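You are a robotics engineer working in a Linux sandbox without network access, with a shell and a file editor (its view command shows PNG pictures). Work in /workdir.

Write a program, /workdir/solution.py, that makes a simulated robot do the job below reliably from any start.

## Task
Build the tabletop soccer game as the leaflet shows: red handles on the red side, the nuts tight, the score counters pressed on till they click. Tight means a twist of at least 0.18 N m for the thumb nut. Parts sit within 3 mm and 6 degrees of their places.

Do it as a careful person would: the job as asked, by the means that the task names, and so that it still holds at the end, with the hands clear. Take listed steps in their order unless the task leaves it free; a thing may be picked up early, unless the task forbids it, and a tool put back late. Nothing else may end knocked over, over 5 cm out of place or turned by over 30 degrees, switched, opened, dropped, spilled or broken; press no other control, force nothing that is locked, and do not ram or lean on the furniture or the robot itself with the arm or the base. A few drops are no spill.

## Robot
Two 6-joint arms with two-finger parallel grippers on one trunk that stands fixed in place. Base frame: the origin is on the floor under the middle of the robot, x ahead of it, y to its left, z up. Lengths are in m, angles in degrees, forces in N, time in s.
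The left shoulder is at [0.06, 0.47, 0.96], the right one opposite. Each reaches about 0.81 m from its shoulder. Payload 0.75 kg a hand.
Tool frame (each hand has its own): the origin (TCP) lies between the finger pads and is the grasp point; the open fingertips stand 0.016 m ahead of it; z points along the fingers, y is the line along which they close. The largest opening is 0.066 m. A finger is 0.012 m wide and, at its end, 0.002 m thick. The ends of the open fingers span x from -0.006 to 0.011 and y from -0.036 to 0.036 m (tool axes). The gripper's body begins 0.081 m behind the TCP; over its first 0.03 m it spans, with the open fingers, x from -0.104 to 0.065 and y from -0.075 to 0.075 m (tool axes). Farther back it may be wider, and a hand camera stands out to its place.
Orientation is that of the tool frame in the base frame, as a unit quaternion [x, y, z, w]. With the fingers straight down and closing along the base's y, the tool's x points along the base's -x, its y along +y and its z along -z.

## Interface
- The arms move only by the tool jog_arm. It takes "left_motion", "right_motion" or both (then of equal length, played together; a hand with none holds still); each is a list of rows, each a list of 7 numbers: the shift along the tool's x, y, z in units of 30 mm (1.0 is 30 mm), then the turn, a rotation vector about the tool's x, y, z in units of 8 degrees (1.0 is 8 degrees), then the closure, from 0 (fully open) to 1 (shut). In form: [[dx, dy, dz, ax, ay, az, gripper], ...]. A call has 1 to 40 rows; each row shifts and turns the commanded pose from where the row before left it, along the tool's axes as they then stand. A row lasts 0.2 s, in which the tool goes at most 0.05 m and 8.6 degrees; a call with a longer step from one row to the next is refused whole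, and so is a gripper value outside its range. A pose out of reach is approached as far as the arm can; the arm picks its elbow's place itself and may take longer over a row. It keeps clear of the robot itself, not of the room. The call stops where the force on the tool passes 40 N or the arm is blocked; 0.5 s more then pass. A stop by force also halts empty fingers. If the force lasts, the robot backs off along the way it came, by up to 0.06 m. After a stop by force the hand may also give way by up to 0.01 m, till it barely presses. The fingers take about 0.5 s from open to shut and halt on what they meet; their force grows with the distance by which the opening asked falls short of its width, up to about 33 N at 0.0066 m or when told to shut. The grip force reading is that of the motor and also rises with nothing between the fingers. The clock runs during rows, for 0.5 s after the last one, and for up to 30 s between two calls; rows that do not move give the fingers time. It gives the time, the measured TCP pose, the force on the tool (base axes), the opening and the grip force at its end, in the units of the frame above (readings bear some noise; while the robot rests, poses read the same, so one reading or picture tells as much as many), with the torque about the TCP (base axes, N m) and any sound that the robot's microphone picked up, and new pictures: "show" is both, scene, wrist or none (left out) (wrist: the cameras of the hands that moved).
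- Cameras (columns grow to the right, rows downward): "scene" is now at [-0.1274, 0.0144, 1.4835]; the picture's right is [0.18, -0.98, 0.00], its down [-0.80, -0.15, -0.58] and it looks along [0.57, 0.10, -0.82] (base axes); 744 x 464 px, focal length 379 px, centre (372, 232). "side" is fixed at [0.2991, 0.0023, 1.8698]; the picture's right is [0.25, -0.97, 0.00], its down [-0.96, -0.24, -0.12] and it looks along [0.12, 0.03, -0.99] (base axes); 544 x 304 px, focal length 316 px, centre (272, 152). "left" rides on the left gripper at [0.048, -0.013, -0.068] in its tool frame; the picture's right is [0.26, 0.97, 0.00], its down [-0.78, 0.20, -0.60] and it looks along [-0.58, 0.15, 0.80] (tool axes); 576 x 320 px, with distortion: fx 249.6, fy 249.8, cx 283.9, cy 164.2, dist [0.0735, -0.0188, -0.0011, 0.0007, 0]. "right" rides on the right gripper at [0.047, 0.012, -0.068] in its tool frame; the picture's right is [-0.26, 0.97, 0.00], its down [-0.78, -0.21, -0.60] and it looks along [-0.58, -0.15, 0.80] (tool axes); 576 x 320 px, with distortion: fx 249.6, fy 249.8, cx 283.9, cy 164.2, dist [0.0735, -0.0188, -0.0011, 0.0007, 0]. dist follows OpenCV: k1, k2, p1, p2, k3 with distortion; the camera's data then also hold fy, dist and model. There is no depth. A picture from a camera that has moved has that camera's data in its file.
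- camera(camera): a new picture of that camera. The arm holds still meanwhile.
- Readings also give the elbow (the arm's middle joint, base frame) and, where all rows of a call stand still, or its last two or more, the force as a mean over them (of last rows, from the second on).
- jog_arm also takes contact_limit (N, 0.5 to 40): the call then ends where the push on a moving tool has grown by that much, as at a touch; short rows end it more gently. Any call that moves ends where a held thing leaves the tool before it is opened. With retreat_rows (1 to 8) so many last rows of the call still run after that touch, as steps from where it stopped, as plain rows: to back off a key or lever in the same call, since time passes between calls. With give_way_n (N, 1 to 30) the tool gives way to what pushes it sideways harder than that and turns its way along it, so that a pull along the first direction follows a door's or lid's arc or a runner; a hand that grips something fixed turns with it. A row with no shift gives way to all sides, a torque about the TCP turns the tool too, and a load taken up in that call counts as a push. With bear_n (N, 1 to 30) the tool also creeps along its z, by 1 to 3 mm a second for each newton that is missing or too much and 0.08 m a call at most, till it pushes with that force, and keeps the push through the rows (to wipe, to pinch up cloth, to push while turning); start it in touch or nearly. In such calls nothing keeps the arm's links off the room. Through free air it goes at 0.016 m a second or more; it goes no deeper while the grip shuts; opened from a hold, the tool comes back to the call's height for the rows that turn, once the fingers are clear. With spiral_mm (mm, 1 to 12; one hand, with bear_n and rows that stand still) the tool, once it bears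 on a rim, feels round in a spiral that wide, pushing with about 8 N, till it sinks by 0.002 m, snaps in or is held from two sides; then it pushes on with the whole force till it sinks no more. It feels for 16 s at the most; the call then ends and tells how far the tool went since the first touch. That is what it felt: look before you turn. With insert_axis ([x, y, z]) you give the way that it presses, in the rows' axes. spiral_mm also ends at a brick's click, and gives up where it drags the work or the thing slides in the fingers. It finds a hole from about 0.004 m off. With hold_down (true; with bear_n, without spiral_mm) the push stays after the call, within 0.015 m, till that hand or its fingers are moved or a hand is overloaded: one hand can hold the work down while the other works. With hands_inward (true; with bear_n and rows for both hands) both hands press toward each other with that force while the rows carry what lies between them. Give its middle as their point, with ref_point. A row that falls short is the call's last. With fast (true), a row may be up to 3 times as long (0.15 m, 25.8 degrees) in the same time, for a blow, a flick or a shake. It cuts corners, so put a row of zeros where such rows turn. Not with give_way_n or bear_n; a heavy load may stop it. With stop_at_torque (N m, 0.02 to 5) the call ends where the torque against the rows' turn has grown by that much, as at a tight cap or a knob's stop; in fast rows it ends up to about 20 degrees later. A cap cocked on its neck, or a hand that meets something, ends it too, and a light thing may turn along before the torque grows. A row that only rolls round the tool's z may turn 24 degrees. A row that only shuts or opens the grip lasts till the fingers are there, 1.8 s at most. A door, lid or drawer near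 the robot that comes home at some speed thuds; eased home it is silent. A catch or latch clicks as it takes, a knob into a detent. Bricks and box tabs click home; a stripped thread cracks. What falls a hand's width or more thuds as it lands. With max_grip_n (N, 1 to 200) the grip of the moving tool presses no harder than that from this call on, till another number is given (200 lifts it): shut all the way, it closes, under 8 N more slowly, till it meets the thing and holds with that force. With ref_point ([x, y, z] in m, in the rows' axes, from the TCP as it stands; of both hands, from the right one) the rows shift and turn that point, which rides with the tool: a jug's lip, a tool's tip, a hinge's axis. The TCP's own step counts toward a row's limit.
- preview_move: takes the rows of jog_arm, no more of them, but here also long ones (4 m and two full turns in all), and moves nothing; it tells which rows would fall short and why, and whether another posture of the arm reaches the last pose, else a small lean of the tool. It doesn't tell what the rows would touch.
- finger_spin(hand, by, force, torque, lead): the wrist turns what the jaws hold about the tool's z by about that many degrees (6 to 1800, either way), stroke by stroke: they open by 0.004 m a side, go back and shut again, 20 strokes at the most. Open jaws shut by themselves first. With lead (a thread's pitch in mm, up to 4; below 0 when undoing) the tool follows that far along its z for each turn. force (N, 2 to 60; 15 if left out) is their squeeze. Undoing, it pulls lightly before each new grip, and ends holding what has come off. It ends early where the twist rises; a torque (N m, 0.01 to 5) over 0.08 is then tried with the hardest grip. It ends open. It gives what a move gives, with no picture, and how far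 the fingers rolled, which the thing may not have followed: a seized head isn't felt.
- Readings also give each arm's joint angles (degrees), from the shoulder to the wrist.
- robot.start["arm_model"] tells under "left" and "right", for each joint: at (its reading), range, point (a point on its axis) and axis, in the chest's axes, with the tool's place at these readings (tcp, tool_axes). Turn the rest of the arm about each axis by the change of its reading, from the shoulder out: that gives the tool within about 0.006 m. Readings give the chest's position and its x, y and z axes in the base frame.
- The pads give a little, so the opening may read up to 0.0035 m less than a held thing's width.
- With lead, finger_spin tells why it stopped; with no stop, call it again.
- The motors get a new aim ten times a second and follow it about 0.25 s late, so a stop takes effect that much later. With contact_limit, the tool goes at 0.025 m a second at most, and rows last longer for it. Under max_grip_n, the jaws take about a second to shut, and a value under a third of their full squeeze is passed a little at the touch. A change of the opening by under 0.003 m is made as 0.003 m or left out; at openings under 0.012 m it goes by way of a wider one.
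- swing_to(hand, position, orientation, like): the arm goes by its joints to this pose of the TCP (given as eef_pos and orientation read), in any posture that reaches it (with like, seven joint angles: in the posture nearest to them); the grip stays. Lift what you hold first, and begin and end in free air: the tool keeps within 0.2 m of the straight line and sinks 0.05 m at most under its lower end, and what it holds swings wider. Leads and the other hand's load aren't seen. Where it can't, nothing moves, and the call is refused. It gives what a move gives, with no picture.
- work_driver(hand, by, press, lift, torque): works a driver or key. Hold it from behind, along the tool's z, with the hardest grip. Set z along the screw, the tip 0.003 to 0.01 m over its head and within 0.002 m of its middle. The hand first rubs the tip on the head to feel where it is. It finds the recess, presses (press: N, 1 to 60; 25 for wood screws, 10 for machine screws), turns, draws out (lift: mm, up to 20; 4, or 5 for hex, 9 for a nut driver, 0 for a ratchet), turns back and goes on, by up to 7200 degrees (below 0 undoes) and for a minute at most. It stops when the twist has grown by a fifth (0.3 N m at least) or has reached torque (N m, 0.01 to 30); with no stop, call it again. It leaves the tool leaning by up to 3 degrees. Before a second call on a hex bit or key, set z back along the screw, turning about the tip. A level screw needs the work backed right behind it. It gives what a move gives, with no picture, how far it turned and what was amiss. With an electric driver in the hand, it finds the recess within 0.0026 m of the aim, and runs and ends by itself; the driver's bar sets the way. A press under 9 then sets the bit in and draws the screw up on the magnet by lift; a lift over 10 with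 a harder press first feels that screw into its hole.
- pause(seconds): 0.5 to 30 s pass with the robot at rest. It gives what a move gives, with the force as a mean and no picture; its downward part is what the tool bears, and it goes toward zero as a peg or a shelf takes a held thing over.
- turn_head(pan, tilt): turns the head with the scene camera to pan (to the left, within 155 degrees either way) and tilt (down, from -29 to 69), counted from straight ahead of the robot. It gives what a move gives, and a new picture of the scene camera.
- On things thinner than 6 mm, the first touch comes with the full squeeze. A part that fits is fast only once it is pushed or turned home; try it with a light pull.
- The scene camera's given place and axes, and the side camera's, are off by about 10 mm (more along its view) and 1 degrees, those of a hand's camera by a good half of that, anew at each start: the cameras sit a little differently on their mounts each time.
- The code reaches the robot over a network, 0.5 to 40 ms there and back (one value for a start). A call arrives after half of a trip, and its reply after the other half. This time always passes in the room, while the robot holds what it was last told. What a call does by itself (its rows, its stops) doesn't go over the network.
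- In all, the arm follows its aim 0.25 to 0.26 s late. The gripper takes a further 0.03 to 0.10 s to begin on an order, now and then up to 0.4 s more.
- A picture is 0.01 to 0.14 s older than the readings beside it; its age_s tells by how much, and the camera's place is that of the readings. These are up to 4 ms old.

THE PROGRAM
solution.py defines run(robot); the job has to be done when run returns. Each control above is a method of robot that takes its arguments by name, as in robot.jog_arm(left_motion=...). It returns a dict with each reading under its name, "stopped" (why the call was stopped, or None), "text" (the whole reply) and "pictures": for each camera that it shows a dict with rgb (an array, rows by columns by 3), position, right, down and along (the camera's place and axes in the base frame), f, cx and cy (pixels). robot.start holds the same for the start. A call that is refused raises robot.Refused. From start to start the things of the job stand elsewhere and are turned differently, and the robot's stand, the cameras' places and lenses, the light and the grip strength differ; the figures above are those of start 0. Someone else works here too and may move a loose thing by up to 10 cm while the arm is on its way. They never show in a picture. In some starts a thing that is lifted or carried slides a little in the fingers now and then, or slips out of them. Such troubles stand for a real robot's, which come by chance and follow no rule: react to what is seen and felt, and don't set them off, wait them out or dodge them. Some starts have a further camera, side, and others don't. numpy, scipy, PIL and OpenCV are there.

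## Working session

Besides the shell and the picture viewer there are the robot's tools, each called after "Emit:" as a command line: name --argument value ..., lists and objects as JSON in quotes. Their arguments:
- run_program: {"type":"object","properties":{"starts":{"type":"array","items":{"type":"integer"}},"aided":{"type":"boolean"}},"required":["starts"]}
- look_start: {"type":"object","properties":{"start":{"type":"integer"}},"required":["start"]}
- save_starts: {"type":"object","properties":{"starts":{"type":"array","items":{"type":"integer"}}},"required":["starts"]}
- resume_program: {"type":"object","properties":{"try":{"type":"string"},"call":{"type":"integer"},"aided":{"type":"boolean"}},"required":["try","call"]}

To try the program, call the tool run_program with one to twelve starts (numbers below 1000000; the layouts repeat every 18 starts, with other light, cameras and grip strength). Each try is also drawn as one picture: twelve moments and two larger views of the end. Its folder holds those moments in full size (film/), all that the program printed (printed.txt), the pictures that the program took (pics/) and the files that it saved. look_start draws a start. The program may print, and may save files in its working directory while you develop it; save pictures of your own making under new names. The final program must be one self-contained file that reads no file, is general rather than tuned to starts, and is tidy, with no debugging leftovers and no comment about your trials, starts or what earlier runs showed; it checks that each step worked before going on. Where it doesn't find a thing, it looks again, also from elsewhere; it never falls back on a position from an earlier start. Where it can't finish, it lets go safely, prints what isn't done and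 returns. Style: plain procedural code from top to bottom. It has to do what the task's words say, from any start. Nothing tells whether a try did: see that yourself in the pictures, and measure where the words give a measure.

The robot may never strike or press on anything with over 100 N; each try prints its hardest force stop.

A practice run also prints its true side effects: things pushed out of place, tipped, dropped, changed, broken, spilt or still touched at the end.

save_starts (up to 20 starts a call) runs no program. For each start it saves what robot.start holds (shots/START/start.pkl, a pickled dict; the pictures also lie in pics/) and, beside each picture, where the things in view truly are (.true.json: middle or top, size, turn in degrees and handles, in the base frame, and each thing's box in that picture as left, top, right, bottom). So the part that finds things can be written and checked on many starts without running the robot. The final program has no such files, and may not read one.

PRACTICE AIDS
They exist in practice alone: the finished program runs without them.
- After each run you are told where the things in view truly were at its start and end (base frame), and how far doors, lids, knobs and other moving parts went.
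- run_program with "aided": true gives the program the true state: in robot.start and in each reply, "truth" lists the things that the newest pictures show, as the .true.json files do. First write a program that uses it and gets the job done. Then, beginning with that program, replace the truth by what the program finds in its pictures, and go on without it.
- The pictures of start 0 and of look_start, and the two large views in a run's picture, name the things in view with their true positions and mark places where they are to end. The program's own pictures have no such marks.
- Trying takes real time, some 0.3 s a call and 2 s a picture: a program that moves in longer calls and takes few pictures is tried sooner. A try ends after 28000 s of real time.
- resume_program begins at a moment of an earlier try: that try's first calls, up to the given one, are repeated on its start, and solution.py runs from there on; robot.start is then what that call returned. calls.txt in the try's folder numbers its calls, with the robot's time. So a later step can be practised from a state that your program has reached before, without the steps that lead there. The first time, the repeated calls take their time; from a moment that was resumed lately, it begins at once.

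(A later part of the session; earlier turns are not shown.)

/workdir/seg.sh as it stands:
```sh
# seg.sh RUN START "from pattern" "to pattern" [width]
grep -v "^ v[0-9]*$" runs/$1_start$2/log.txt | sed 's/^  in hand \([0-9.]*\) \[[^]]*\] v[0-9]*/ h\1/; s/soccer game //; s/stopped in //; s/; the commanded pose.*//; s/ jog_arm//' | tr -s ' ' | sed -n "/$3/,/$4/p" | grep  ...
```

```bash
cd /workdir && for s in 3 4 6 7 10 13 15 17; do echo "--- $s"; grep -E "checkpoint|^[a-z0-9 ]+: " runs/038_start$s/log.txt | cut -c1-130 | head -50; done
```

```text
--- 3
== checkpoint cal call 40 clock 133.0 cpu 33
== checkpoint stock call 114 clock 443.6 cpu 148
== checkpoint box call 175 clock 545.4 cpu 158
seating red goal: across 346.7 above -1.9
seating red goal: across 1.2 above 1.1
== checkpoint red_goal call 261 clock 670.5 cpu 176
seating blue goal: across 437.4 above -0.2
seating blue goal: across 221.3 above -0.6
seating blue goal: across 1.1 above 0.3
== checkpoint blue_goal call 342 clock 811.0 cpu 191
seating blue keeper rod: across 318.1 above 2.7
seating blue keeper rod: across 2.3 above -1.7
== checkpoint blue_keeper_rod call 385 clock 895.7 cpu 206
seating red keeper rod: across 509.8 above 2.8
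seating red keeper rod: across 11.5 above -5.5
seating red keeper rod: across 0.5 above -0.4
== checkpoint red_keeper_rod call 448 clock 1043.3 cpu 239
seating red striker rod: across 369.7 above 2.7
seating red striker rod: across 0.7 above 0.8
== checkpoint red_striker_rod call 495 clock 1149.5 cpu 260
seating blue striker rod: across 488.1 above 3.8
seating blue striker rod: across 2.0 above -0.3
== checkpoint blue_striker_rod call 539 clock 1239.4 cpu 281
seating rail 2: across 511.0 above -52.4
seating rail 2: across 1.3 above 0.5
== checkpoint rail_2 call 581 clock 1327.2 cpu 293
seating rail 1: across 615.3 above -59.7
seating rail 1: across 2.2 above 8.5
seating rail 1: across 1.8 above -0.7
== checkpoint rail_1 call 661 clock 1472.8 cpu 310
seating nut 1: across 84.6 above -71.9
--- 4
== checkpoint cal call 39 clock 131.9 cpu 30
== checkpoint stock call 73 clock 266.2 cpu 69
== checkpoint box call 133 clock 375.2 cpu 79
seating blue goal: across 267.1 above -1.9
seating blue goal: across 0.4 above 0.7
== checkpoint blue_goal call 203 clock 488.7 cpu 98
seating red goal: across 513.6 above -2.3
seating red goal: across 169.5 above 0.4
seating red goal: across 0.2 above 0.8
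== checkpoint red_goal call 284 clock 633.1 cpu 114
seating red keeper rod: across 277.9 above 3.7
seating red keeper rod: across 1.8 above 0.2
== checkpoint red_keeper_rod call 327 clock 717.8 cpu 132
seating blue keeper rod: across 561.1 above -0.6
seating blue keeper rod: across 0.6 above 0.2
== checkpoint blue_keeper_rod call 367 clock 806.3 cpu 145
seating blue striker rod: across 489.3 above -0.4
seating blue striker rod: across 0.8 above 0.7
== checkpoint blue_striker_rod call 407 clock 899.5 cpu 157
seating red striker rod: across 345.0 above 1.2
seating red striker rod: across 1.6 above 0.9
== checkpoint red_striker_rod call 444 clock 992.1 cpu 172
seating rail 1: across 545.4 above -57.4
seating rail 1: across 1.3 above 0.7
== checkpoint rail_1 call 485 clock 1071.1 cpu 184
seating rail 2: across 493.9 above -52.2
seating rail 2: across 2.7 above -2.2
== checkpoint rail_2 call 526 clock 1145.2 cpu 195
seating nut 3: across 96.1 above -70.5
--- 6
== checkpoint cal call 41 clock 129.6 cpu 32
== checkpoint stock call 70 clock 242.0 cpu 64
== checkpoint box call 131 clock 359.3 cpu 74
seating blue goal: across 251.9 above 0.6
seating blue goal: across 1.1 above 0.5
== checkpoint blue_goal call 197 clock 466.9 cpu 89
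seating red goal: across 547.3 above 2.0
seating red goal: across 232.8 above 0.8
seating red goal: across 0.9 above -1.1
== checkpoint red_goal call 281 clock 620.6 cpu 107
seating blue keeper rod: across 549.4 above 2.5
seating blue keeper rod: across 1.8 above -2.3
== checkpoint blue_keeper_rod call 322 clock 705.6 cpu 124
seating red keeper rod: across 260.2 above 3.3
seating red keeper rod: across 0.6 above 0.4
== checkpoint red_keeper_rod call 361 clock 779.0 cpu 136
seating red striker rod: across 322.1 above 3.8
seating red striker rod: across 0.8 above -1.4
== checkpoint red_striker_rod call 398 clock 850.7 cpu 152
seating blue striker rod: across 487.5 above 2.9
seating blue striker rod: across 1.0 above -2.0
== checkpoint blue_striker_rod call 445 clock 944.8 cpu 173
seating rail 2: across 534.8 above -49.0
seating rail 2: across 0.8 above 1.3
== checkpoint rail_2 call 488 clock 1034.1 cpu 186
seating rail 1: across 634.5 above -71.0
seating rail 1: across 489.3 above -60.6
seating rail 1: across 403.3 above -57.1
seating rail 1: across 2.6 above -2.6
== checkpoint rail_1 call 596 clock 1267.7 cpu 219
seating nut 2: across 156.1 above -70.0
--- 7
== checkpoint cal call 41 clock 140.8 cpu 32
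== checkpoint stock call 70 clock 259.0 cpu 68
== checkpoint box call 129 clock 358.0 cpu 78
seating blue goal: across 247.0 above -3.0
seating blue goal: across 0.5 above 0.5
== checkpoint blue_goal call 180 clock 442.2 cpu 91
seating red goal: across 590.6 above -9.9
seating red goal: across 254.8 above 0.8
seating red goal: across 1.7 above -1.5
== checkpoint red_goal call 266 clock 601.8 cpu 107
seating blue keeper rod: across 502.8 above 0.8
seating blue keeper rod: across 1.4 above 1.0
== checkpoint blue_keeper_rod call 303 clock 691.0 cpu 122
seating red keeper rod: across 236.9 above 1.0
seating red keeper rod: across 1.5 above -0.9
== checkpoint red_keeper_rod call 339 clock 763.4 cpu 133
seating red striker rod: across 295.7 above 1.5
seating red striker rod: across 1.1 above 1.3
== checkpoint red_striker_rod call 373 clock 830.6 cpu 147
seating blue striker rod: across 453.9 above 1.6
seating blue striker rod: across 1.0 above -0.4
== checkpoint blue_striker_rod call 411 clock 908.9 cpu 161
seating rail 1: across 592.7 above -49.3
seating rail 1: across 1.2 above 1.6
== checkpoint rail_1 call 460 clock 999.9 cpu 173
seating rail 2: across 556.1 above -54.2
seating rail 2: across 0.5 above -0.9
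== checkpoint rail_2 call 506 clock 1086.3 cpu 183
seating nut 4: across 235.3 above -72.6
--- 10
== checkpoint cal call 39 clock 135.1 cpu 33
== checkpoint stock call 68 clock 247.4 cpu 64
== checkpoint box call 126 clock 350.2 cpu 73
seating blue goal: across 203.9 above -1.1
blue goal: it isn't where it was
seating blue goal: across 225.0 above -58.3
seating blue goal: across 67.6 above 1.0
seating blue goal: across 0.8 above 0.3
== checkpoint blue_goal call 224 clock 528.1 cpu 99
seating red goal: across 490.4 above -0.4
seating red goal: across 139.7 above 1.6
seating red goal: across 0.4 above -0.6
== checkpoint red_goal call 302 clock 666.6 cpu 116
seating red keeper rod: across 242.5 above -1.0
seating red keeper rod: across 1.7 above -0.9
== checkpoint red_keeper_rod call 340 clock 738.5 cpu 128
seating blue keeper rod: across 532.4 above -0.9
seating blue keeper rod: across 0.9 above -2.4
== checkpoint blue_keeper_rod call 380 clock 826.5 cpu 141
seating blue striker rod: across 584.2 above -26.5
seating blue striker rod: across 1.1 above -0.1
== checkpoint blue_striker_rod call 422 clock 918.2 cpu 157
seating red striker rod: across 310.8 above 0.8
seating red striker rod: across 1.1 above 1.5
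== checkpoint red_striker_rod call 458 clock 990.0 cpu 170
seating rail 1: across 550.8 above -51.7
seating rail 1: across 1.3 above 1.7
== checkpoint rail_1 call 497 clock 1063.2 cpu 179
seating rail 2: across 497.5 above -55.0
seating rail 2: across 3.1 above 1.3
== checkpoint rail_2 call 554 clock 1169.6 cpu 189
seating nut 2: across 96.1 above -71.9
--- 13
== checkpoint cal call 40 clock 135.9 cpu 29
== checkpoint stock call 69 clock 241.7 cpu 58
== checkpoint box call 130 clock 354.1 cpu 68
seating blue goal: across 249.8 above -0.8
seating blue goal: across 1.2 above 1.1
== checkpoint blue_goal call 180 clock 445.8 cpu 83
seating red goal: across 516.1 above 0.3
red goal: the fingers haven't closed on it
seating red goal: across 518.7 above -0.6
seating red goal: across 204.4 above 0.4
red goal: the arm was stopped: stopped in row 6 (left hand): the held thing left the tool; the commanded pose is now the measured 
seating red goal: across 201.5 above -0.8
seating red goal: across 1.5 above 1.9
== checkpoint red_goal call 302 clock 680.1 cpu 105
seating red keeper rod: across 255.1 above 3.2
red keeper rod: the arm was stopped: stopped in row 4 (left hand): the held thing left the tool; the commanded pose is now the mea
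seating red keeper rod: across 252.6 above 13.3
seating red keeper rod: across 0.6 above 0.8
== checkpoint red_keeper_rod call 362 clock 805.8 cpu 123
seating blue keeper rod: across 545.0 above 5.6
seating blue keeper rod: across 1.6 above -2.5
== checkpoint blue_keeper_rod call 403 clock 893.7 cpu 135
seating blue striker rod: across 478.3 above 3.9
seating blue striker rod: across 0.6 above -0.2
== checkpoint blue_striker_rod call 441 clock 976.9 cpu 148
seating red striker rod: across 325.1 above 3.8
seating red striker rod: across 1.8 above 0.6
== checkpoint red_striker_rod call 482 clock 1060.1 cpu 167
seating rail 2: across 484.6 above -49.8
seating rail 2: across 1.1 above 2.0
== checkpoint rail_2 call 535 clock 1165.1 cpu 179
seating rail 1: across 562.9 above -50.6
seating rail 1: across 1.2 above -0.7
== checkpoint rail_1 call 579 clock 1255.3 cpu 188
seating nut 1: across 145.6 above -67.0
--- 15
== checkpoint cal call 39 clock 127.8 cpu 31
== checkpoint stock call 71 clock 240.4 cpu 61
== checkpoint box call 132 clock 355.1 cpu 70
seating blue goal: across 207.9 above -1.4
seating blue goal: across 1.3 above 1.7
== checkpoint blue_goal call 184 clock 438.0 cpu 82
seating red goal: across 533.8 above 0.7
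seating red goal: across 173.4 above 4.6
seating red goal: across 1.0 above -0.8
== checkpoint red_goal call 263 clock 568.8 cpu 97
seating red keeper rod: across 262.6 above 2.7
seating red keeper rod: across 0.8 above -1.0
== checkpoint red_keeper_rod call 296 clock 638.9 cpu 114
seating blue keeper rod: across 535.4 above 2.2
seating blue keeper rod: across 1.4 above 0.1
== checkpoint blue_keeper_rod call 335 clock 727.7 cpu 130
seating blue striker rod: across 479.5 above 2.7
seating blue striker rod: across 1.4 above -0.3
== checkpoint blue_striker_rod call 375 clock 806.4 cpu 141
seating red striker rod: across 268.2 above -44.6
red striker rod: it isn't to be seen
red striker rod: it isn't to be seen
red striker rod: it isn't to be seen
red striker rod: it isn't to be seen
red striker rod: it isn't to be seen
red striker rod: it isn't to be seen
seating red striker rod: across 214.6 above 24.2
red striker rod: the fingers haven't closed on it
seating red striker rod: across 213.5 above -28.7
red striker rod: it isn't where it was
red striker rod: it isn't to be seen
red striker rod: it isn't to be seen
seating red striker rod: across 216.0 above 27.4
red striker rod: it isn't where it was
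red striker rod: it isn't to be seen
red striker rod: it isn't to be seen
--- 17
== checkpoint cal call 41 clock 139.7 cpu 34
== checkpoint stock call 94 clock 340.1 cpu 90
== checkpoint box call 152 clock 443.7 cpu 102
seating blue goal: across 278.5 above -2.0
seating blue goal: across 1.0 above 0.5
== checkpoint blue_goal call 205 clock 536.9 cpu 114
seating red goal: across 513.3 above -2.5
seating red goal: across 217.6 above 1.6
seating red goal: across 0.8 above 2.2
== checkpoint red_goal call 284 clock 686.7 cpu 131
seating red keeper rod: across 204.8 above 1.8
seating red keeper rod: across 1.2 above -0.5
== checkpoint red_keeper_rod call 327 clock 775.9 cpu 144
seating blue keeper rod: across 475.9 above -0.2
seating blue keeper rod: across 1.2 above -0.3
== checkpoint blue_keeper_rod call 364 clock 859.5 cpu 157
seating red striker rod: across 279.2 above 1.3
seating red striker rod: across 1.3 above -0.3
== checkpoint red_striker_rod call 403 clock 939.4 cpu 170
seating blue striker rod: across 403.6 above 0.3
seating blue striker rod: across 2.2 above 0.4
== checkpoint blue_striker_rod call 464 clock 1053.6 cpu 194
seating rail 1: across 563.9 above -54.5
seating rail 1: across 0.9 above 1.2
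== checkpoint rail_1 call 508 clock 1142.0 cpu 203
seating rail 2: across 497.6 above -54.4
seating rail 2: across 1.3 above 0.7
== checkpoint rail_2 call 551 clock 1225.2 cpu 212
seating nut 1: across 125.4 above -72.6
```

```bash
cd /workdir && cat src/f_moving.py src/i_handling.py
```

```text
# ---------------------------------------------------------------- keeping clear of things

def gripper_points():
    """Points on the shut fingers (with the side that each opens to) and on the gripper's body."""
    sections = [finger_section(z, 0) for z in (16, 12, 7, 1, -6, -14, -23, -33, -45, -58, -70)]
    finger = np.vstack(sections + [(s[[0, 1]] + s[[2, 3]]) / 2 for s in sections[3:]])
    plate = [(x, y, z) for x in (-40, -20, 0, 20, 40) for y in range(-75, 76, 25) for z in (-81, -111, -141) if z == -81 or abs(x) == 40]
    motor = [(x, y, z) for x in (-104, -82, -60) for y in (-25, 0, 25) for z in (-83, -115, -145, -175)]
    camera = [(x, y, z) for x in (32, 48, 65) for y in (-30, -10, 10, 30) for z in (-60, -85, -110)]
    wrist = lathe([(-140, 45), (-175, 45), (-210, 45), (-245, 45)], sides=8)
    return (np.vstack([finger, finger * [1, -1, 1]]) * MM, np.repeat([[0, 1, 0], [0, -1, 0]], len(finger), 0),
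            np.vstack([plate, motor, camera, wrist]) * MM)


FINGER_POINTS, FINGER_SIDES, BODY_POINTS = gripper_points()
DECK_EDGE = np.array([0.182, 0, 0.865])
OVER_PARTS = TABLE + 0.075


def obstacles(*but):
    """Height maps with three widths of margin. The widest also holds the robot's own deck and the leaflet at the back."""
    heights = heights_of(others(*but))
    wide = widened(heights, 12)
    wide[cells_of(np.array([STATE["front"] + 0.44, 0]))[0]:] = TABLE + 0.32
    wide[:cells_of(DECK_EDGE)[0]] = DECK_EDGE[2]
    return widened(heights, 2), widened(heights, 6), wide


def gap(heights, tools, points):
    """How high the lowest of the points stays over the map, for each tool pose."""
    gaps = [np.zeros(0)]
    for part in np.array_split(tools, len(tools) // 400 + 1):
        spots = apply(part, points)
        gaps.append((spots[..., 2] - heights[cells_of(spots)]).min(-1))
    return np.concatenate(gaps)


def fingers_at(width):
    return FINGER_POINTS + FINGER_SIDES * width / 2


def held_pose(hand):
    return tool_pose(hand) @ ARMS[hand]["grip"]


def letdown_cost(tools):
    """Makes poses dear that are close to one at which something has gone wrong."""
    cost = np.zeros(len(tools))
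    for T in STATE["letdowns"]:
        cost += 2 * (length(tools[:, :3, 3] - T[:3, 3]) < 0.04) * ((tools[:, :3, :3] * T[:3, :3]).sum((1, 2)) > 2.8)
    return cost


def travel(hand, T):
    """Takes the tool to T: up as far as is needed, across by the joints, and down. Loads go low, empty hands high."""
    arm, here, wide = ARMS[hand], tool_pose(hand), obstacles()[2]
    points = np.vstack([BODY_POINTS, fingers_at(opening(hand))])
    if arm["holds"] is None:
        wide = np.maximum(wide, OVER_PARTS)
    else:
        points = np.vstack([points, apply(arm["grip"], arm["holds"]["model"]["p"][::12])])
    routes = []
    for level in np.arange(min(here[2, 3], T[2, 3]), max(here[2, 3], T[2, 3], 1.0) + 0.01, 0.01):
        A, B = raised(here, max(level - here[2, 3], 0)), raised(T, max(level - T[2, 3], 0))
        across = sweep(hand, A, B)
        routes.append((min(gap(wide, arm_pose(hand, sweep(hand, A, B, 3)), points).min(), 0.018), -level, A, across, B))
    _, _, A, across, B = max(routes, key=lambda route: route[:2])
    arm["bound for"] = T
    follow({hand: np.vstack([joints_for(hand, line(here, A, 0.02)), across - arm["offsets"], joints_for(hand, line(B, T, 0.02))])})


def park(hand):
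    """Moves the hand out of the way of the other hand and of the scene camera."""
    spot = shift(0.3, 0.5 * SIDE[hand], 1.05) @ pointing(0, 0)
    if length(tool_pose(hand)[:3, 3] - spot[:3, 3]) > 0.03:
        travel(hand, spot)


def other_hand(hand):
    return HANDS[hand == "left"]


# ---------------------------------------------------------------- looking with the hands' cameras

def hide_fingers(view, mount, width):
    mask = np.zeros(view["hidden"].shape, np.uint8)
    for _, corners in finger_pieces(width, -50):
        shade(view, mask, apply(inverse(mount), corners * MM), 1)
    return view["hidden"] | (cv2.dilate(mask, np.ones((7, 7))) > 0)


def wrist_picture(hand):
    """A new picture of the hand's camera, with the joint readings that belong to it."""
    command({hand: [ARMS[hand]["aim"]]}, show="wrist")
    view = view_of(STATE["reply"]["pictures"][hand])
    view["joints"] = read_joints(hand)
    return view


def wrist_view(hand):
    arm, view = ARMS[hand], wrist_picture(hand)
    view["tool"] = arm_pose(hand, view["joints"] + arm["offsets"])
    view.update(T=view["tool"] @ arm["mount"], white=arm["white"], hidden=hide_fingers(view, arm["mount"], opening(hand)))
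    return view


def viewpoints(hand, target, points, distances, but=()):
    """Tool poses whose camera has the target beside the fingers, with a cost that grows where the points don't show."""
    arm = ARMS[hand]
    heading, tilt, roll, distance = (g.ravel() for g in np.meshgrid(range(0, 360, 30), (0, 15, 30, 45), range(0, 360, 30), distances))
    R = pointing(heading, tilt, roll)
    ray = rays_of(arm["lens"], [arm["lens"]["K"][0, 2], 70])
    spot = apply(arm["mount"], distance[:, None] * ray / length(ray))
    tools = pose(target - (R[:, :3, :3] @ spot[..., None])[..., 0]) @ R
    cost = 2 * strain(hand, tools) + 4 * distance + letdown_cost(tools)
    usable = np.isfinite(cost) & ((tilt > 0) | (heading == 0))
    usable[usable] = gap(np.maximum(obstacles()[2], OVER_PARTS), tools[usable], np.vstack([BODY_POINTS, fingers_at(OPEN)])) > 0.02
    tools, cost = tools[usable], cost[usable]
    if not len(tools):
        return np.eye(4)[None], np.array([np.inf])
    cameras = tools @ arm["mount"]
    sight = cameras[:, None, :3, 3] - points
    steps = points[:, None] + sight[:, :, None] * np.linspace(0.04, 0.6, 20)[:, None]
    unseen = (heights_of(others(*but))[cells_of(steps)] > steps[..., 2]).any(-1)
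    unseen |= at_pixels(hide_fingers(arm["lens"], arm["mount"], OPEN), project(arm["lens"], apply(inverse(cameras), points)))
    slope = np.arccos(sight[..., 2].mean(1) / length(sight.mean(1))) / DEG
    way = np.abs(arm_joints(hand, tools) - read_joints(hand)).max(1)
    return tools, cost + 5 * unseen.mean(1) + ((slope - 22) / 25) ** 2 + way / 500


def look_at(points, distance, but=()):
    """A picture of the points, from about this far, by the hand that sees them best."""
    options = {hand: viewpoints(hand, points.mean(0), points, distance + np.array([0, 0.04, 0.08]), but) for hand in HANDS}
    hand = min(HANDS, key=lambda hand: options[hand][1].min())
    tools, cost = options[hand]
    if not np.isfinite(cost.min()):
        return None
    park(other_hand(hand))
    travel(hand, tools[cost.argmin()])
    set_opening(hand, OPEN)
    return wrist_view(hand)


def look_for(thing):
    """Takes a close look at where the thing was last seen, and another from elsewhere if it doesn't show. True if it is found."""
    for within in (0.035, 0.14):
        near, size = apply(thing["T"], thing["anchor"]), length(thing["corners"] - thing["middle"]).max()
        view = look_at(sample_points(thing, thing["T"]), 0.16 + 0.5 * size + 0.4 * (within - 0.035), [thing])
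        if view is None:
            break
        score = recognise(view, thing, near, within)
        print("look", thing["name"], round(score, 2), show(thing["T"]))  # DEV
        take_in(view, thing)
        keep(view, "look " + thing["name"], [(t, t["T"]) for t in others()])  # DEV
        if score > least_score(thing):
            return True
        STATE["letdowns"].append(view["tool"])
    forget(thing)
    return False


def locate(thing):
    """Finds the thing with a hand's camera: where it was, where the head's camera sees it, or anywhere on the table."""
    last = middle_of(thing) if thing["T"] is not None else np.array([STATE["front"] + 0.2, -0.25, TABLE])
    if thing["T"] is not None and look_for(thing):
        return True
    for hand in HANDS:
        park(hand)
    survey(scene_view(), [thing])
    if thing["T"] is not None and look_for(thing):
        return True
    thing["misses"] += 1
    spots = np.mgrid[0.06:0.4:0.15, STATE["right"] + 0.12:STATE["left"] - 0.08:0.17, :1].reshape(3, -1).T + [STATE["front"], 0, TABLE]
    for spot in sorted(spots, key=lambda spot: length(spot - last)):
        view = look_at(spot + block(-60, 60, -70, 70, 15, 16) * MM, 0.22)
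        if view is not None:
            take_in(view)
            keep(view, "sweep " + thing["name"], [(t, t["T"]) for t in others()])  # DEV
            if thing["T"] is not None and look_for(thing):
                return True
    return False


# ---------------------------------------------------------------- calibration: joint offsets and camera mounts

def adjust(sightings, finger_poses):
    """Finds the joints' offsets, the cameras' mounts and the box's pose that agree best with what the cameras saw."""
    box, start = THINGS["box"], THINGS["box"]["T"]

    def unpack(x):
        arms = {hand: (y[:6], nudged(ARMS[hand]["given mount"], y[6:])) for hand, y in zip(HANDS, (x[:12], x[12:24]))}
        return arms, nudged(shift(*start[:2, 3], TABLE) @ turn("z", yaw_of(start)), [x[24], x[25], 0, 0, 0, x[26]])

    def misses(x):
        arms, B = unpack(x)
        return np.array([nudge_between(B, arm_pose(hand, q + arms[hand][0]) @ arms[hand][1] @ C) for hand, q, C in sightings])

    def residuals(x):
        fingers = [nudge_between(np.eye(4), unpack(x)[0][hand][1] @ C) / [0.2, 0.2, 0.5, 0.4, 0.4, 0.1] for hand, C in finger_poses.items()]
        usual = np.tile([2] * 6 + [10] * 3 + [0.7] * 3, 2)
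        return np.r_[(misses(x) / [0.7, 0.7, 0.7, 0.2, 0.2, 0.15]).ravel(), np.ravel(fingers), x[:24] / usual, x[24:] / 50]

    x = least_squares(residuals, np.zeros(27), loss="soft_l1", ftol=1e-4).x
    arms, box["T"] = unpack(x)
    for hand in HANDS:
        ARMS[hand]["offsets"], ARMS[hand]["mount"] = arms[hand]
    return length(misses(x)[:, :3])


def varied_views(hand, count=7):
    """Pictures of the box from postures that differ as much as they can."""
    box = THINGS["box"]
    tools, cost = viewpoints(hand, middle_of(box) + [0, 0.03 * SIDE[hand], 0], sample_points(box, box["T"]), (0.2, 0.25), [box])
    tools = tools[(cost < cost.min() + 2.5) & (tools[:, 2, 3] > TABLE + 0.15)]
    joints = arm_joints(hand, tools) / [15, 15, 25, 30, 25, 80]
    chosen = [length(joints - joints.mean(0)).argmin()]
    while len(chosen) < count:
        chosen.append(length(joints[:, None] - joints[chosen]).min(1).argmax())
    views = []
    for k in sorted(chosen, key=lambda k: joints[k, 5]):
        travel(hand, tools[k])
        views.append(wrist_picture(hand))
    park(hand)
    return views


def calibrate():
    """The readings are some degrees off. Pictures of the box and of the fingers show by how much. True if they agree."""
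    box, sightings, finger_poses, right_way_round = THINGS["box"], [], {}, 0
    fingers = solid(finger_pieces(OPEN, -20), 1)
    for hand in HANDS:
        arm, views = ARMS[hand], varied_views(hand)
        blend = dict(views[0], rgb=np.mean([view["rgb"] for view in views], 0), T=arm["given mount"], layers={})
        spread = np.diag([8, 8, 8, 0.6, 0.6, 0.6])
        T = refine([blend], fingers, search(blend, fingers, np.eye(4), spread, rounds=3)[0], spread, expected=np.eye(4))[0]
        finger_poses[hand] = inverse(blend["T"]) @ T
        arm["mount"] = inverse(finger_poses[hand])
        for view in views:
            view.update(T=arm_pose(hand, view["joints"] + arm["offsets"]) @ arm["mount"], hidden=hide_fingers(view, arm["mount"], OPEN))
        arm["white"] = white_of(views)
        while views:
            view = views.pop()
            view.update(T=arm_pose(hand, view["joints"] + arm["offsets"]) @ arm["mount"], white=arm["white"])
            spread = np.diag([15, 15, 8, 2, 2, 3])
            T, fit = search(view, box["model"], box["T"], spread, rounds=3)
            T, met, _ = refine([view], box["model"], T, spread)
            if fit > 0.5 and met > 0.6:
                sightings.append((hand, view["joints"], inverse(view["T"]) @ T))
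                misses = adjust(sightings, finger_poses)
                right_way_round += match(view, box["model"], T, (), 1500) - match(view, box["model"], T @ turn("z", 180), (), 1500)
    print("way round", right_way_round)  # DEV
    place(box, box["T"] @ turn("z", 180 * (right_way_round < 0)))
    return all(sum(miss < 2.5 for miss, sighting in zip(misses, sightings) if sighting[0] == hand) >= 5 for hand in HANDS) if sightings else False


# ---------------------------------------------------------------- picking up and setting down

PADS = np.array([2.5, 0, 12]) * MM


def headroom(tool, width, least):
    """The tool's pose drawn back along the fingers, at least so far, till they are clear of everything."""
    tools = tool @ shift(z=-np.arange(least, 0.16, 2 * MM))
    return tools[np.r_[gap(obstacles()[1], tools[:-1], fingers_at(width)) > 0.008, True].argmax()]


def finger_room(thing, tool, width):
    """The opening at which the fingers pass the part and its neighbours best."""
    heights = obstacles(thing)[1]
    openings = np.minimum(width + np.array([0.02, 0.016, 0.012, 0.008]), OPEN)
    return max(openings, key=lambda opened: min(round(gap(heights, tool[None], fingers_at(opened))[0], 3), 0))


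def take_hold(thing, hop):
    """Looks once more from close above the part, and shuts the fingers on it."""
    hand, grasp, width = hop["hand"], hop["grasp"], hop["width"]
    park(other_hand(hand))
    set_opening(hand, OPEN)
    travel(hand, headroom(hop["before"] @ grasp, OPEN, 0.025))
    view = wrist_view(hand)
    T, score = measure(view, thing, hop["before"], doubt(thing, hop["before"], 2), blockers(others(thing)))
    print("  hover", round(score, 2), nudge_between(hop["before"], T).round(1))  # DEV
    keep(view, "hover " + thing["name"], [(thing, T)])  # DEV
    if score < least_score(thing) - 0.1 * (length(nudge_between(hop["before"], T)[3:]) < 8):
        raise RuntimeError("it isn't where it was")
    thing["T"], tool = T, T @ grasp
    opened = finger_room(thing, tool, width)
    set_opening(hand, opened)
    settle(hand, headroom(tool, opened, 0.012), 1)
    glide(hand, tool, 4 * MM, free=False)
    print("  down", nudge_between(tool, tool_pose(hand)).round(1), STATE["reply"][hand + "_ft_force"])  # DEV
    if (tool_pose(hand) - tool)[2, 3] > 4.5 * MM:
        raise RuntimeError("the fingers don't get down beside it")
    ARMS[hand]["grip"] = inverse(tool_pose(hand)) @ T
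    ARMS[hand]["grip"][1, 3] = inverse(grasp)[1, 3]
    set_opening(hand, 0)
    print("  shut", opening(hand), STATE["reply"][hand + "_ft_force"])  # DEV
    if abs(opening(hand) - width + 0.001) > 0.003:
        raise RuntimeError("the fingers haven't closed on it")
    ARMS[hand].update({"holds": thing, "may carry": False})
    thing["T"] = None


def lift(hand):
    glide(hand, raised(tool_pose(hand), 0.025), 6 * MM)


def hover_for(thing, tools, width):
    """Brings the hand that does it best over the easiest of these poses. Gives the hand and that pose."""
    maps = obstacles(thing)
    costs = {hand: awkwardness(hand, tools, width, maps) for hand in HANDS}
    hand = min(HANDS, key=lambda hand: costs[hand].min())
    if not np.isfinite(costs[hand].min()):
        raise RuntimeError("no hand reaches it")
    park(other_hand(hand))
    travel(hand, raised(tools[costs[hand].argmin()], 0.025))
    return hand, tools[costs[hand].argmin()]


def best_slide(thing):
    """The short shift over its support after which the part is easiest to take, and what taking it costs then."""
    maps, low = obstacles(thing), apply(thing["T"], thing["corners"])[:, 2].min()
    slides = apply(turn("z", np.arange(0, 360, 30)), [0.03, 0, 0])
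    ends = pose(slides) @ thing["T"]
    taking = np.min([grasp_costs(hand, thing, raised(ends, 2 * MM), maps)[0].min(1) for hand in HANDS], 0).clip(0, 20)
    tracks = (apply(thing["T"], thing["corners"]) + np.linspace(0.4, 1, 4)[:, None, None, None] * slides[:, None])
    blocked = (maps[0][cells_of(tracks)] > low + 6 * MM).mean((0, 2))
    off_table = tracks[..., 0].min((0, 2)) < STATE["front"] + 0.01
    reach = np.min([length((middle_of(thing, ends) - shoulder(hand))[:, :2]) for hand in HANDS], 0)
    k = np.argmin(taking + 40 * blocked + 100 * off_table + 100 * np.maximum(reach, 0.66))
    return slides[k], taking[k]


def slide_part(thing, slide):
    """Sets the shut fingertips lightly on top of a part that they can't get round, and draws it along."""
    marks = apply(thing["T"], thing["model"]["p"])
    top = marks[marks[:, 2] > marks[:, 2].max() - 3 * MM].mean(0)
    heading, tilt, roll = (g.ravel() for g in np.meshgrid(range(0, 360, 15), range(0, 61, 5), range(0, 360, 90)))
    hand, tool = hover_for(thing, pose(top) @ pointing(heading, tilt, roll) @ shift(-2.5 * MM, 0, -16 * MM), 0)
    set_opening(hand, 0.008)
    settle(hand, raised(tool, 8 * MM), 1)
    feel(hand, tool[2, 3] - 8 * MM, give=1.5)
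    glide(hand, pose(slide - 1.5 * MM * UP) @ tool_pose(hand), 4 * MM, free=False)
    thing.update(T=pose(slide) @ thing["T"], checked=False)
    lift(hand)


def look_in_hand(hand, view):
    """Measures how the part sits between the fingers."""
    arm, thing = ARMS[hand], ARMS[hand]["holds"]
    expected = view["tool"] @ arm["grip"]
    spread = np.kron(np.eye(2), view["tool"][:3, :3])
    spread[:3, 3:] = np.cross(view["tool"][:3, :3].T, expected[:3, 3] - apply(view["tool"], PADS)).T * DEG / MM
    T, score = measure(view, thing, expected, spread * [2, 0.5, 2, 1, 3, 0.8], blockers(fixtures()))
    print("  in hand", round(score, 2), nudge_between(arm["grip"], inverse(view["tool"]) @ T).round(1), end="")  # DEV
    keep(view, "hand " + thing["name"], [(thing, T)])  # DEV
    if score < least_score(thing) - 0.2 or opening(hand) < 0.003:
        return False
    arm["grip"] = inverse(view["tool"]) @ T
    return True


def tool_for(hand, T):
    """The tool's pose that puts the held part at T."""
    return T @ inverse(ARMS[hand]["grip"])


def let_go(hand, T):
    """Opens the fingers a little, so that the part stays at T, and draws them up."""
    arm, thing = ARMS[hand], ARMS[hand]["holds"]
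    relax(hand)
    opened = finger_room(thing, tool_pose(hand), opening(hand))
    arm["holds"], thing["T"] = None, T
    set_opening(hand, opened)
    glide(hand, headroom(tool_pose(hand), opened, 0.02), 6 * MM)


def set_down(hand, T):
    """Sets the part down at a resting place."""
    travel(hand, tool_for(hand, raised(T, 0.015)))
    look_in_hand(hand, wrist_view(hand))
    settle(hand, tool_for(hand, raised(T, 5 * MM)), 1)
    left = feel(hand, tool_for(hand, T)[2, 3] - 4 * MM, give=2, step=1.5)
    print("  set down", round(left, 1))  # DEV
    let_go(hand, T)


def put_aside(hand):
    """Sets the held part down wherever that is easiest."""
    thing, maps = ARMS[hand]["holds"], obstacles()
    poses = (np.array([end[1] for end in rest_places(thing, maps)])[:, None] @ symmetries_of(thing)).reshape(-1, 4, 4)
    cost = awkwardness(hand, tool_for(hand, poses), opening(hand), maps) + 3 * length(poses[:, :3, 3] - tool_pose(hand)[:3, 3])
    if np.isfinite(cost.min()):
        return set_down(hand, poses[cost.argmin()])
    feel(hand, TABLE, give=3, step=3)
    let_go(hand, held_pose(hand))


def free_hand(hand):
    """After a mishap: sets down what the hand still holds, or notes where it may have fallen, and draws the hand clear."""
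    arm, thing = ARMS[hand], ARMS[hand]["holds"]
    regain_aim(hand)
    if thing is not None:
        thing["checked"] = False
        set_opening(hand, 0)
        if opening(hand) > 0.003 and arm["may carry"]:
            arm["may carry"] = False
            return put_aside(hand)
        T = held_pose(hand)
        arm["holds"], thing["T"] = None, raised(T, -max(gap(heights_of(others()), T[None], thing["corners"])[0], 0))
    relax(hand)
    set_opening(hand, opening(hand) + 0.01)
    glide(hand, headroom(tool_pose(hand), OPEN, 0), 6 * MM)
```

```bash
cd /workdir && cat t_fake.py | head -90; sh seg.sh 038 15 "checkpoint blue_striker" "isn't to be seen" 220 | head -80
```

```text
# dry run of the control flow on a kinematic fake robot (no physics, vision replaced by the fake's truth)
exec(open('dev.py').read()); exec(open('t_plan.py').read().replace('from dev import *','').split('if __name__')[0])
class Fake:
    class Refused(Exception): pass
    def __init__(s):
        s.T={h:shift(0.3,0.5*SIDE[h],1.05)@pointing(0,0) for h in HANDS}; s.open={h:OPEN for h in HANDS}; s.held={h:None for h in HANDS}; s.clock=0; s.n=0; s.tw=0.04; s.text=''; s.turned={}
        s.start=s.reply()
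    def true(s,h): return s.T[h]
    def reply(s):
        r=dict(stopped=None,text=s.text,clock=s.clock); s.text=''
        for h in HANDS:
            T=s.T[h]; r.update({h+'_eef_pos':T[:3,3].copy(),h+'_orientation':Rotation.from_matrix(T[:3,:3]).as_quat(),h+'_opening':s.open[h],h+'_ft_force':[0,0,0],h+'_wrist_torque':-s.tw*T[:3,2],h+'_joint angles':[0]*7})
        return r
    def swing_to(s,**k): return s.reply()
    def jog_arm(s,**k):
        s.n+=1; s.tw=.04
        for h in HANDS:
            rows=k.get(h+'_motion')
            if rows is None: continue
            s.clock+=.2*len(rows)
            assert 1<=len(rows)<=40
            for r in rows:
                r=np.array(r); assert np.isfinite(r).all() and length(r[:3])*.03<=.05 and length(r[3:6])*8<=(24 if length(r[:5])<1e-6 else 8.6),r
                s.T[h]=s.T[h]@pose(r[:3]*.03,rotation(r[3:6]*8*DEG))
                if s.held[h]:
                    n,G=s.held[h]; new=s.T[h]@G
                    if n.startswith('nut') or n.endswith('counter'):
                        for seat in seats_of(THINGS[n]):
                            S=TRUE['box']@seat; d=(new-S)[:3,3]; off=length(d[:2])
                            if off<.006 and d[2]<.02:
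                                top=ENTRY[THINGS[n]['kind']]
                                if n.startswith('nut'):
                                    inside=off<.001 or TRUE[n][2,3]-S[2,3]<top-.001
                                    if inside and TRUE[n][2,3]-S[2,3]<top-.002:
                                        s.turned[n]=s.turned.get(n,0)-wrapped(yaw_of(new)-yaw_of(TRUE[n]))
                                        if s.turned[n]>2160: s.tw=.34
                                    low=max(.006-s.turned.get(n,0)/360000,0) if inside else top
                                    new[2,3]=S[2,3]+low if s.turned.get(n,0)>20 else max(new[2,3],S[2,3]+low)
                                    if inside and new[2,3]<S[2,3]+top-.001: new[:2,3]=S[:2,3]
                                else:
                                    inside=off<.001 or TRUE[n][2,3]-S[2,3]<top-.001
                                    new[2,3]=max(new[2,3],S[2,3]+(0 if inside else top))
                                    if new[2,3]<S[2,3]+.001: s.text='heard: snap'
                    TRUE[n]=new
            want=(1-rows[-1][6])*OPEN
            if want<.001 and not s.held[h]:
                p=apply(s.T[h],PADS); n=min((n for n in TRUE if THINGS[n]['kind'] not in('box','tray')),key=lambda n:length(apply(TRUE[n],np.array([apply(G,PADS) for G in grasps_of(THINGS[n])[0]]))-p).min())
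                G,W,_,_=grasps_of(THINGS[n]); V=(TRUE[n]@symmetries_of(THINGS[n]))[:,None]@G
                e=length(V[...,:3,3]-s.T[h][:3,3])+.02*np.abs(V[...,:3,:3]-s.T[h][:3,:3]).max((2,3))
                s.held[h]=(n,inverse(s.T[h])@TRUE[n]); s.open[h]=W[e.min(0).argmin()]-.001
            elif want>=.001:
                if s.held[h]:
                    n=s.held[h][0]; T=TRUE[n]
                    if THINGS[n]['kind']!='nut' or n not in s.turned: TRUE[n]=THINGS[n]['T'] if THINGS[n]['T'] is not None else T
                    if THINGS[n]['kind']=='rail' and abs(T[2,2])<.9: TRUE[n]=shift(*T[:2,3],TRUE[n][2,3]-.009)@turn('z',yaw_of(T))
                s.held[h]=None; s.open[h]=want
        s.clock+=.54
        return s.reply()
def lags(hand,q): return np.zeros((2,6))
def wrist_view(hand):
    command({hand:[ARMS[hand]['aim']]}); T=tool_pose(hand)
    return dict(ARMS[hand]['lens'],tool=T,T=T@ARMS[hand]['mount'],layers={0:None})
def keep(*a): pass
def checkpoint(tag): print('== ',tag,STATE['robot'].n,round(STATE['robot'].clock),'cpu',round(time.process_time()))
def measure(view,thing,T,*a):
    V=TRUE[thing['name']]@symmetries_of(thing) if thing['kind']!='box' else TRUE['box'][None]
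    return V[np.abs(V-T).sum((1,2)).argmin()],1.8
def take_in(*a): pass
def recognise(view,thing,*a): place(thing,TRUE[thing['name']]); thing['checked']=True; return 1.8
def bring_box(): return True
i=int(sys.argv[1]); setup(i)
for n,t in THINGS.items():
    if t['T'] is None: t['T']=shift(.45+.04*len(n)%3*.01,-.15-.04*(hash(n)%3),TABLE+.008)
TRUE={n:t['T'] for n,t in THINGS.items()}
R=Fake(); STATE.update(robot=R,reply=R.start,heard='')
for h in HANDS: ARMS[h].update(trim=np.zeros((2,6)),closure=0.,holds=None,aim=R.T[h],planned=read_joints(h),way=np.zeros(6),lost=False)
if len(sys.argv)>2: slide_part(THINGS['nut 1'],best_slide(THINGS['nut 1'])[0])
_adv=advance; moved=[]
def advance(p):
    if p['kind']=='rod' and THINGS['rail 1']['fitted'] and not moved: moved.append(1); TRUE[p['name']]=TRUE[p['name']]@shift(y=.008)
    return _adv(p)
assemble(); persist('hands',clear_hands); print([n for n,t in THINGS.items() if not t['fitted']],resource.getrusage(0).ru_maxrss//1024)
== checkpoint blue_striker_rod call 375 clock 806.4 cpu 141
look red striker rod 1.21 (435.1 235.8 751.0 yaw 82.5 tilt 103.0)
seating red striker rod: across 268.2 above -44.6
plan red striker rod left 7.5 0.1 10 18 w8 (366.4 -14.7 796.0 yaw -90.5 tilt 90.0) True
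 hover 1.15 [-0.5 0.7 -0.1 1.2 -0.1 0.2]
 down [-0.2 -1.4 -0.6 -0.2 0.1 0.1] [-1.8, 1.6, -0.4]
 shut 0.0067 [0.0, 1.6, 0.5]
 h1.12 box 1.66 [ 0.8 0.1 0.1 0. -0. -0.1]
 h1.11 box 1.7 [ 0.1 -0.1 0. -0.1 0. 0.1]
 feel 1.0/1 0.7/1 1.9/1 1.7/3 1.4/2 2.5/6 drift [ 0.7 -0.5]
 h1.14 box 1.69 [-0. 0.1 0.1 -0. -0. -0.1]
 try [-0. -0.] landed [ 1.2 0.6 -7.5] bias [ 0. -0. -0.] [-0.2 0.2 0.1]
 h1.14 box 1.7 [-0.1 -0. -0.2 -0. -0. 0. ]
 centre [ 0.9 -0.9 6.4 -0.2 0.1 0.1]
 h1.15 box 1.73 [-0.3 0.2 0.1 -0. -0. 0.2]
 centre [ 2. -0.5 0.2 -1.4 -0.1 -0. ]
 h1.18 box 1.72 [ 0.4 -0.2 -0.2 0. -0. -0.1]
 centre [ 1. 0.5 2.1 -0.4 -0.1 -0.1]
 TRUE 406 red striker rod [ 0.35 -0.01 0.79] -90.0 10 moved 272
look red striker rod 0.86 (367.1 -14.6 795.8 yaw -30.5 tilt 90.0)
 seen box 1.56 (368.0 18.8 739.3 yaw -90.5 tilt 0.2) [ 0. 2. -1.]
look red striker rod 0.93 (367.1 -14.6 795.8 yaw -30.5 tilt 90.0)
 forget red striker rod (367.1 -14.6 795.8 yaw -30.5 tilt 90.0)
look red striker rod 0.68 (233.3 -12.0 799.3 yaw 89.3 tilt 14.1)
look red striker rod 0.8 (233.3 -12.0 799.3 yaw 89.3 tilt 14.1)
 forget red striker rod (233.3 -12.0 799.3 yaw 89.3 tilt 14.1)
 seen rail 2 1.43 (485.9 -351.8 759.2 yaw -0.4 tilt 2.6) [-1. 0. 6.]
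 seen rail 1 1.49 (483.1 -403.6 767.8 yaw -1.0 tilt 12.4) [-3. 1. 6.]
red striker rod: it isn't to be seen
```

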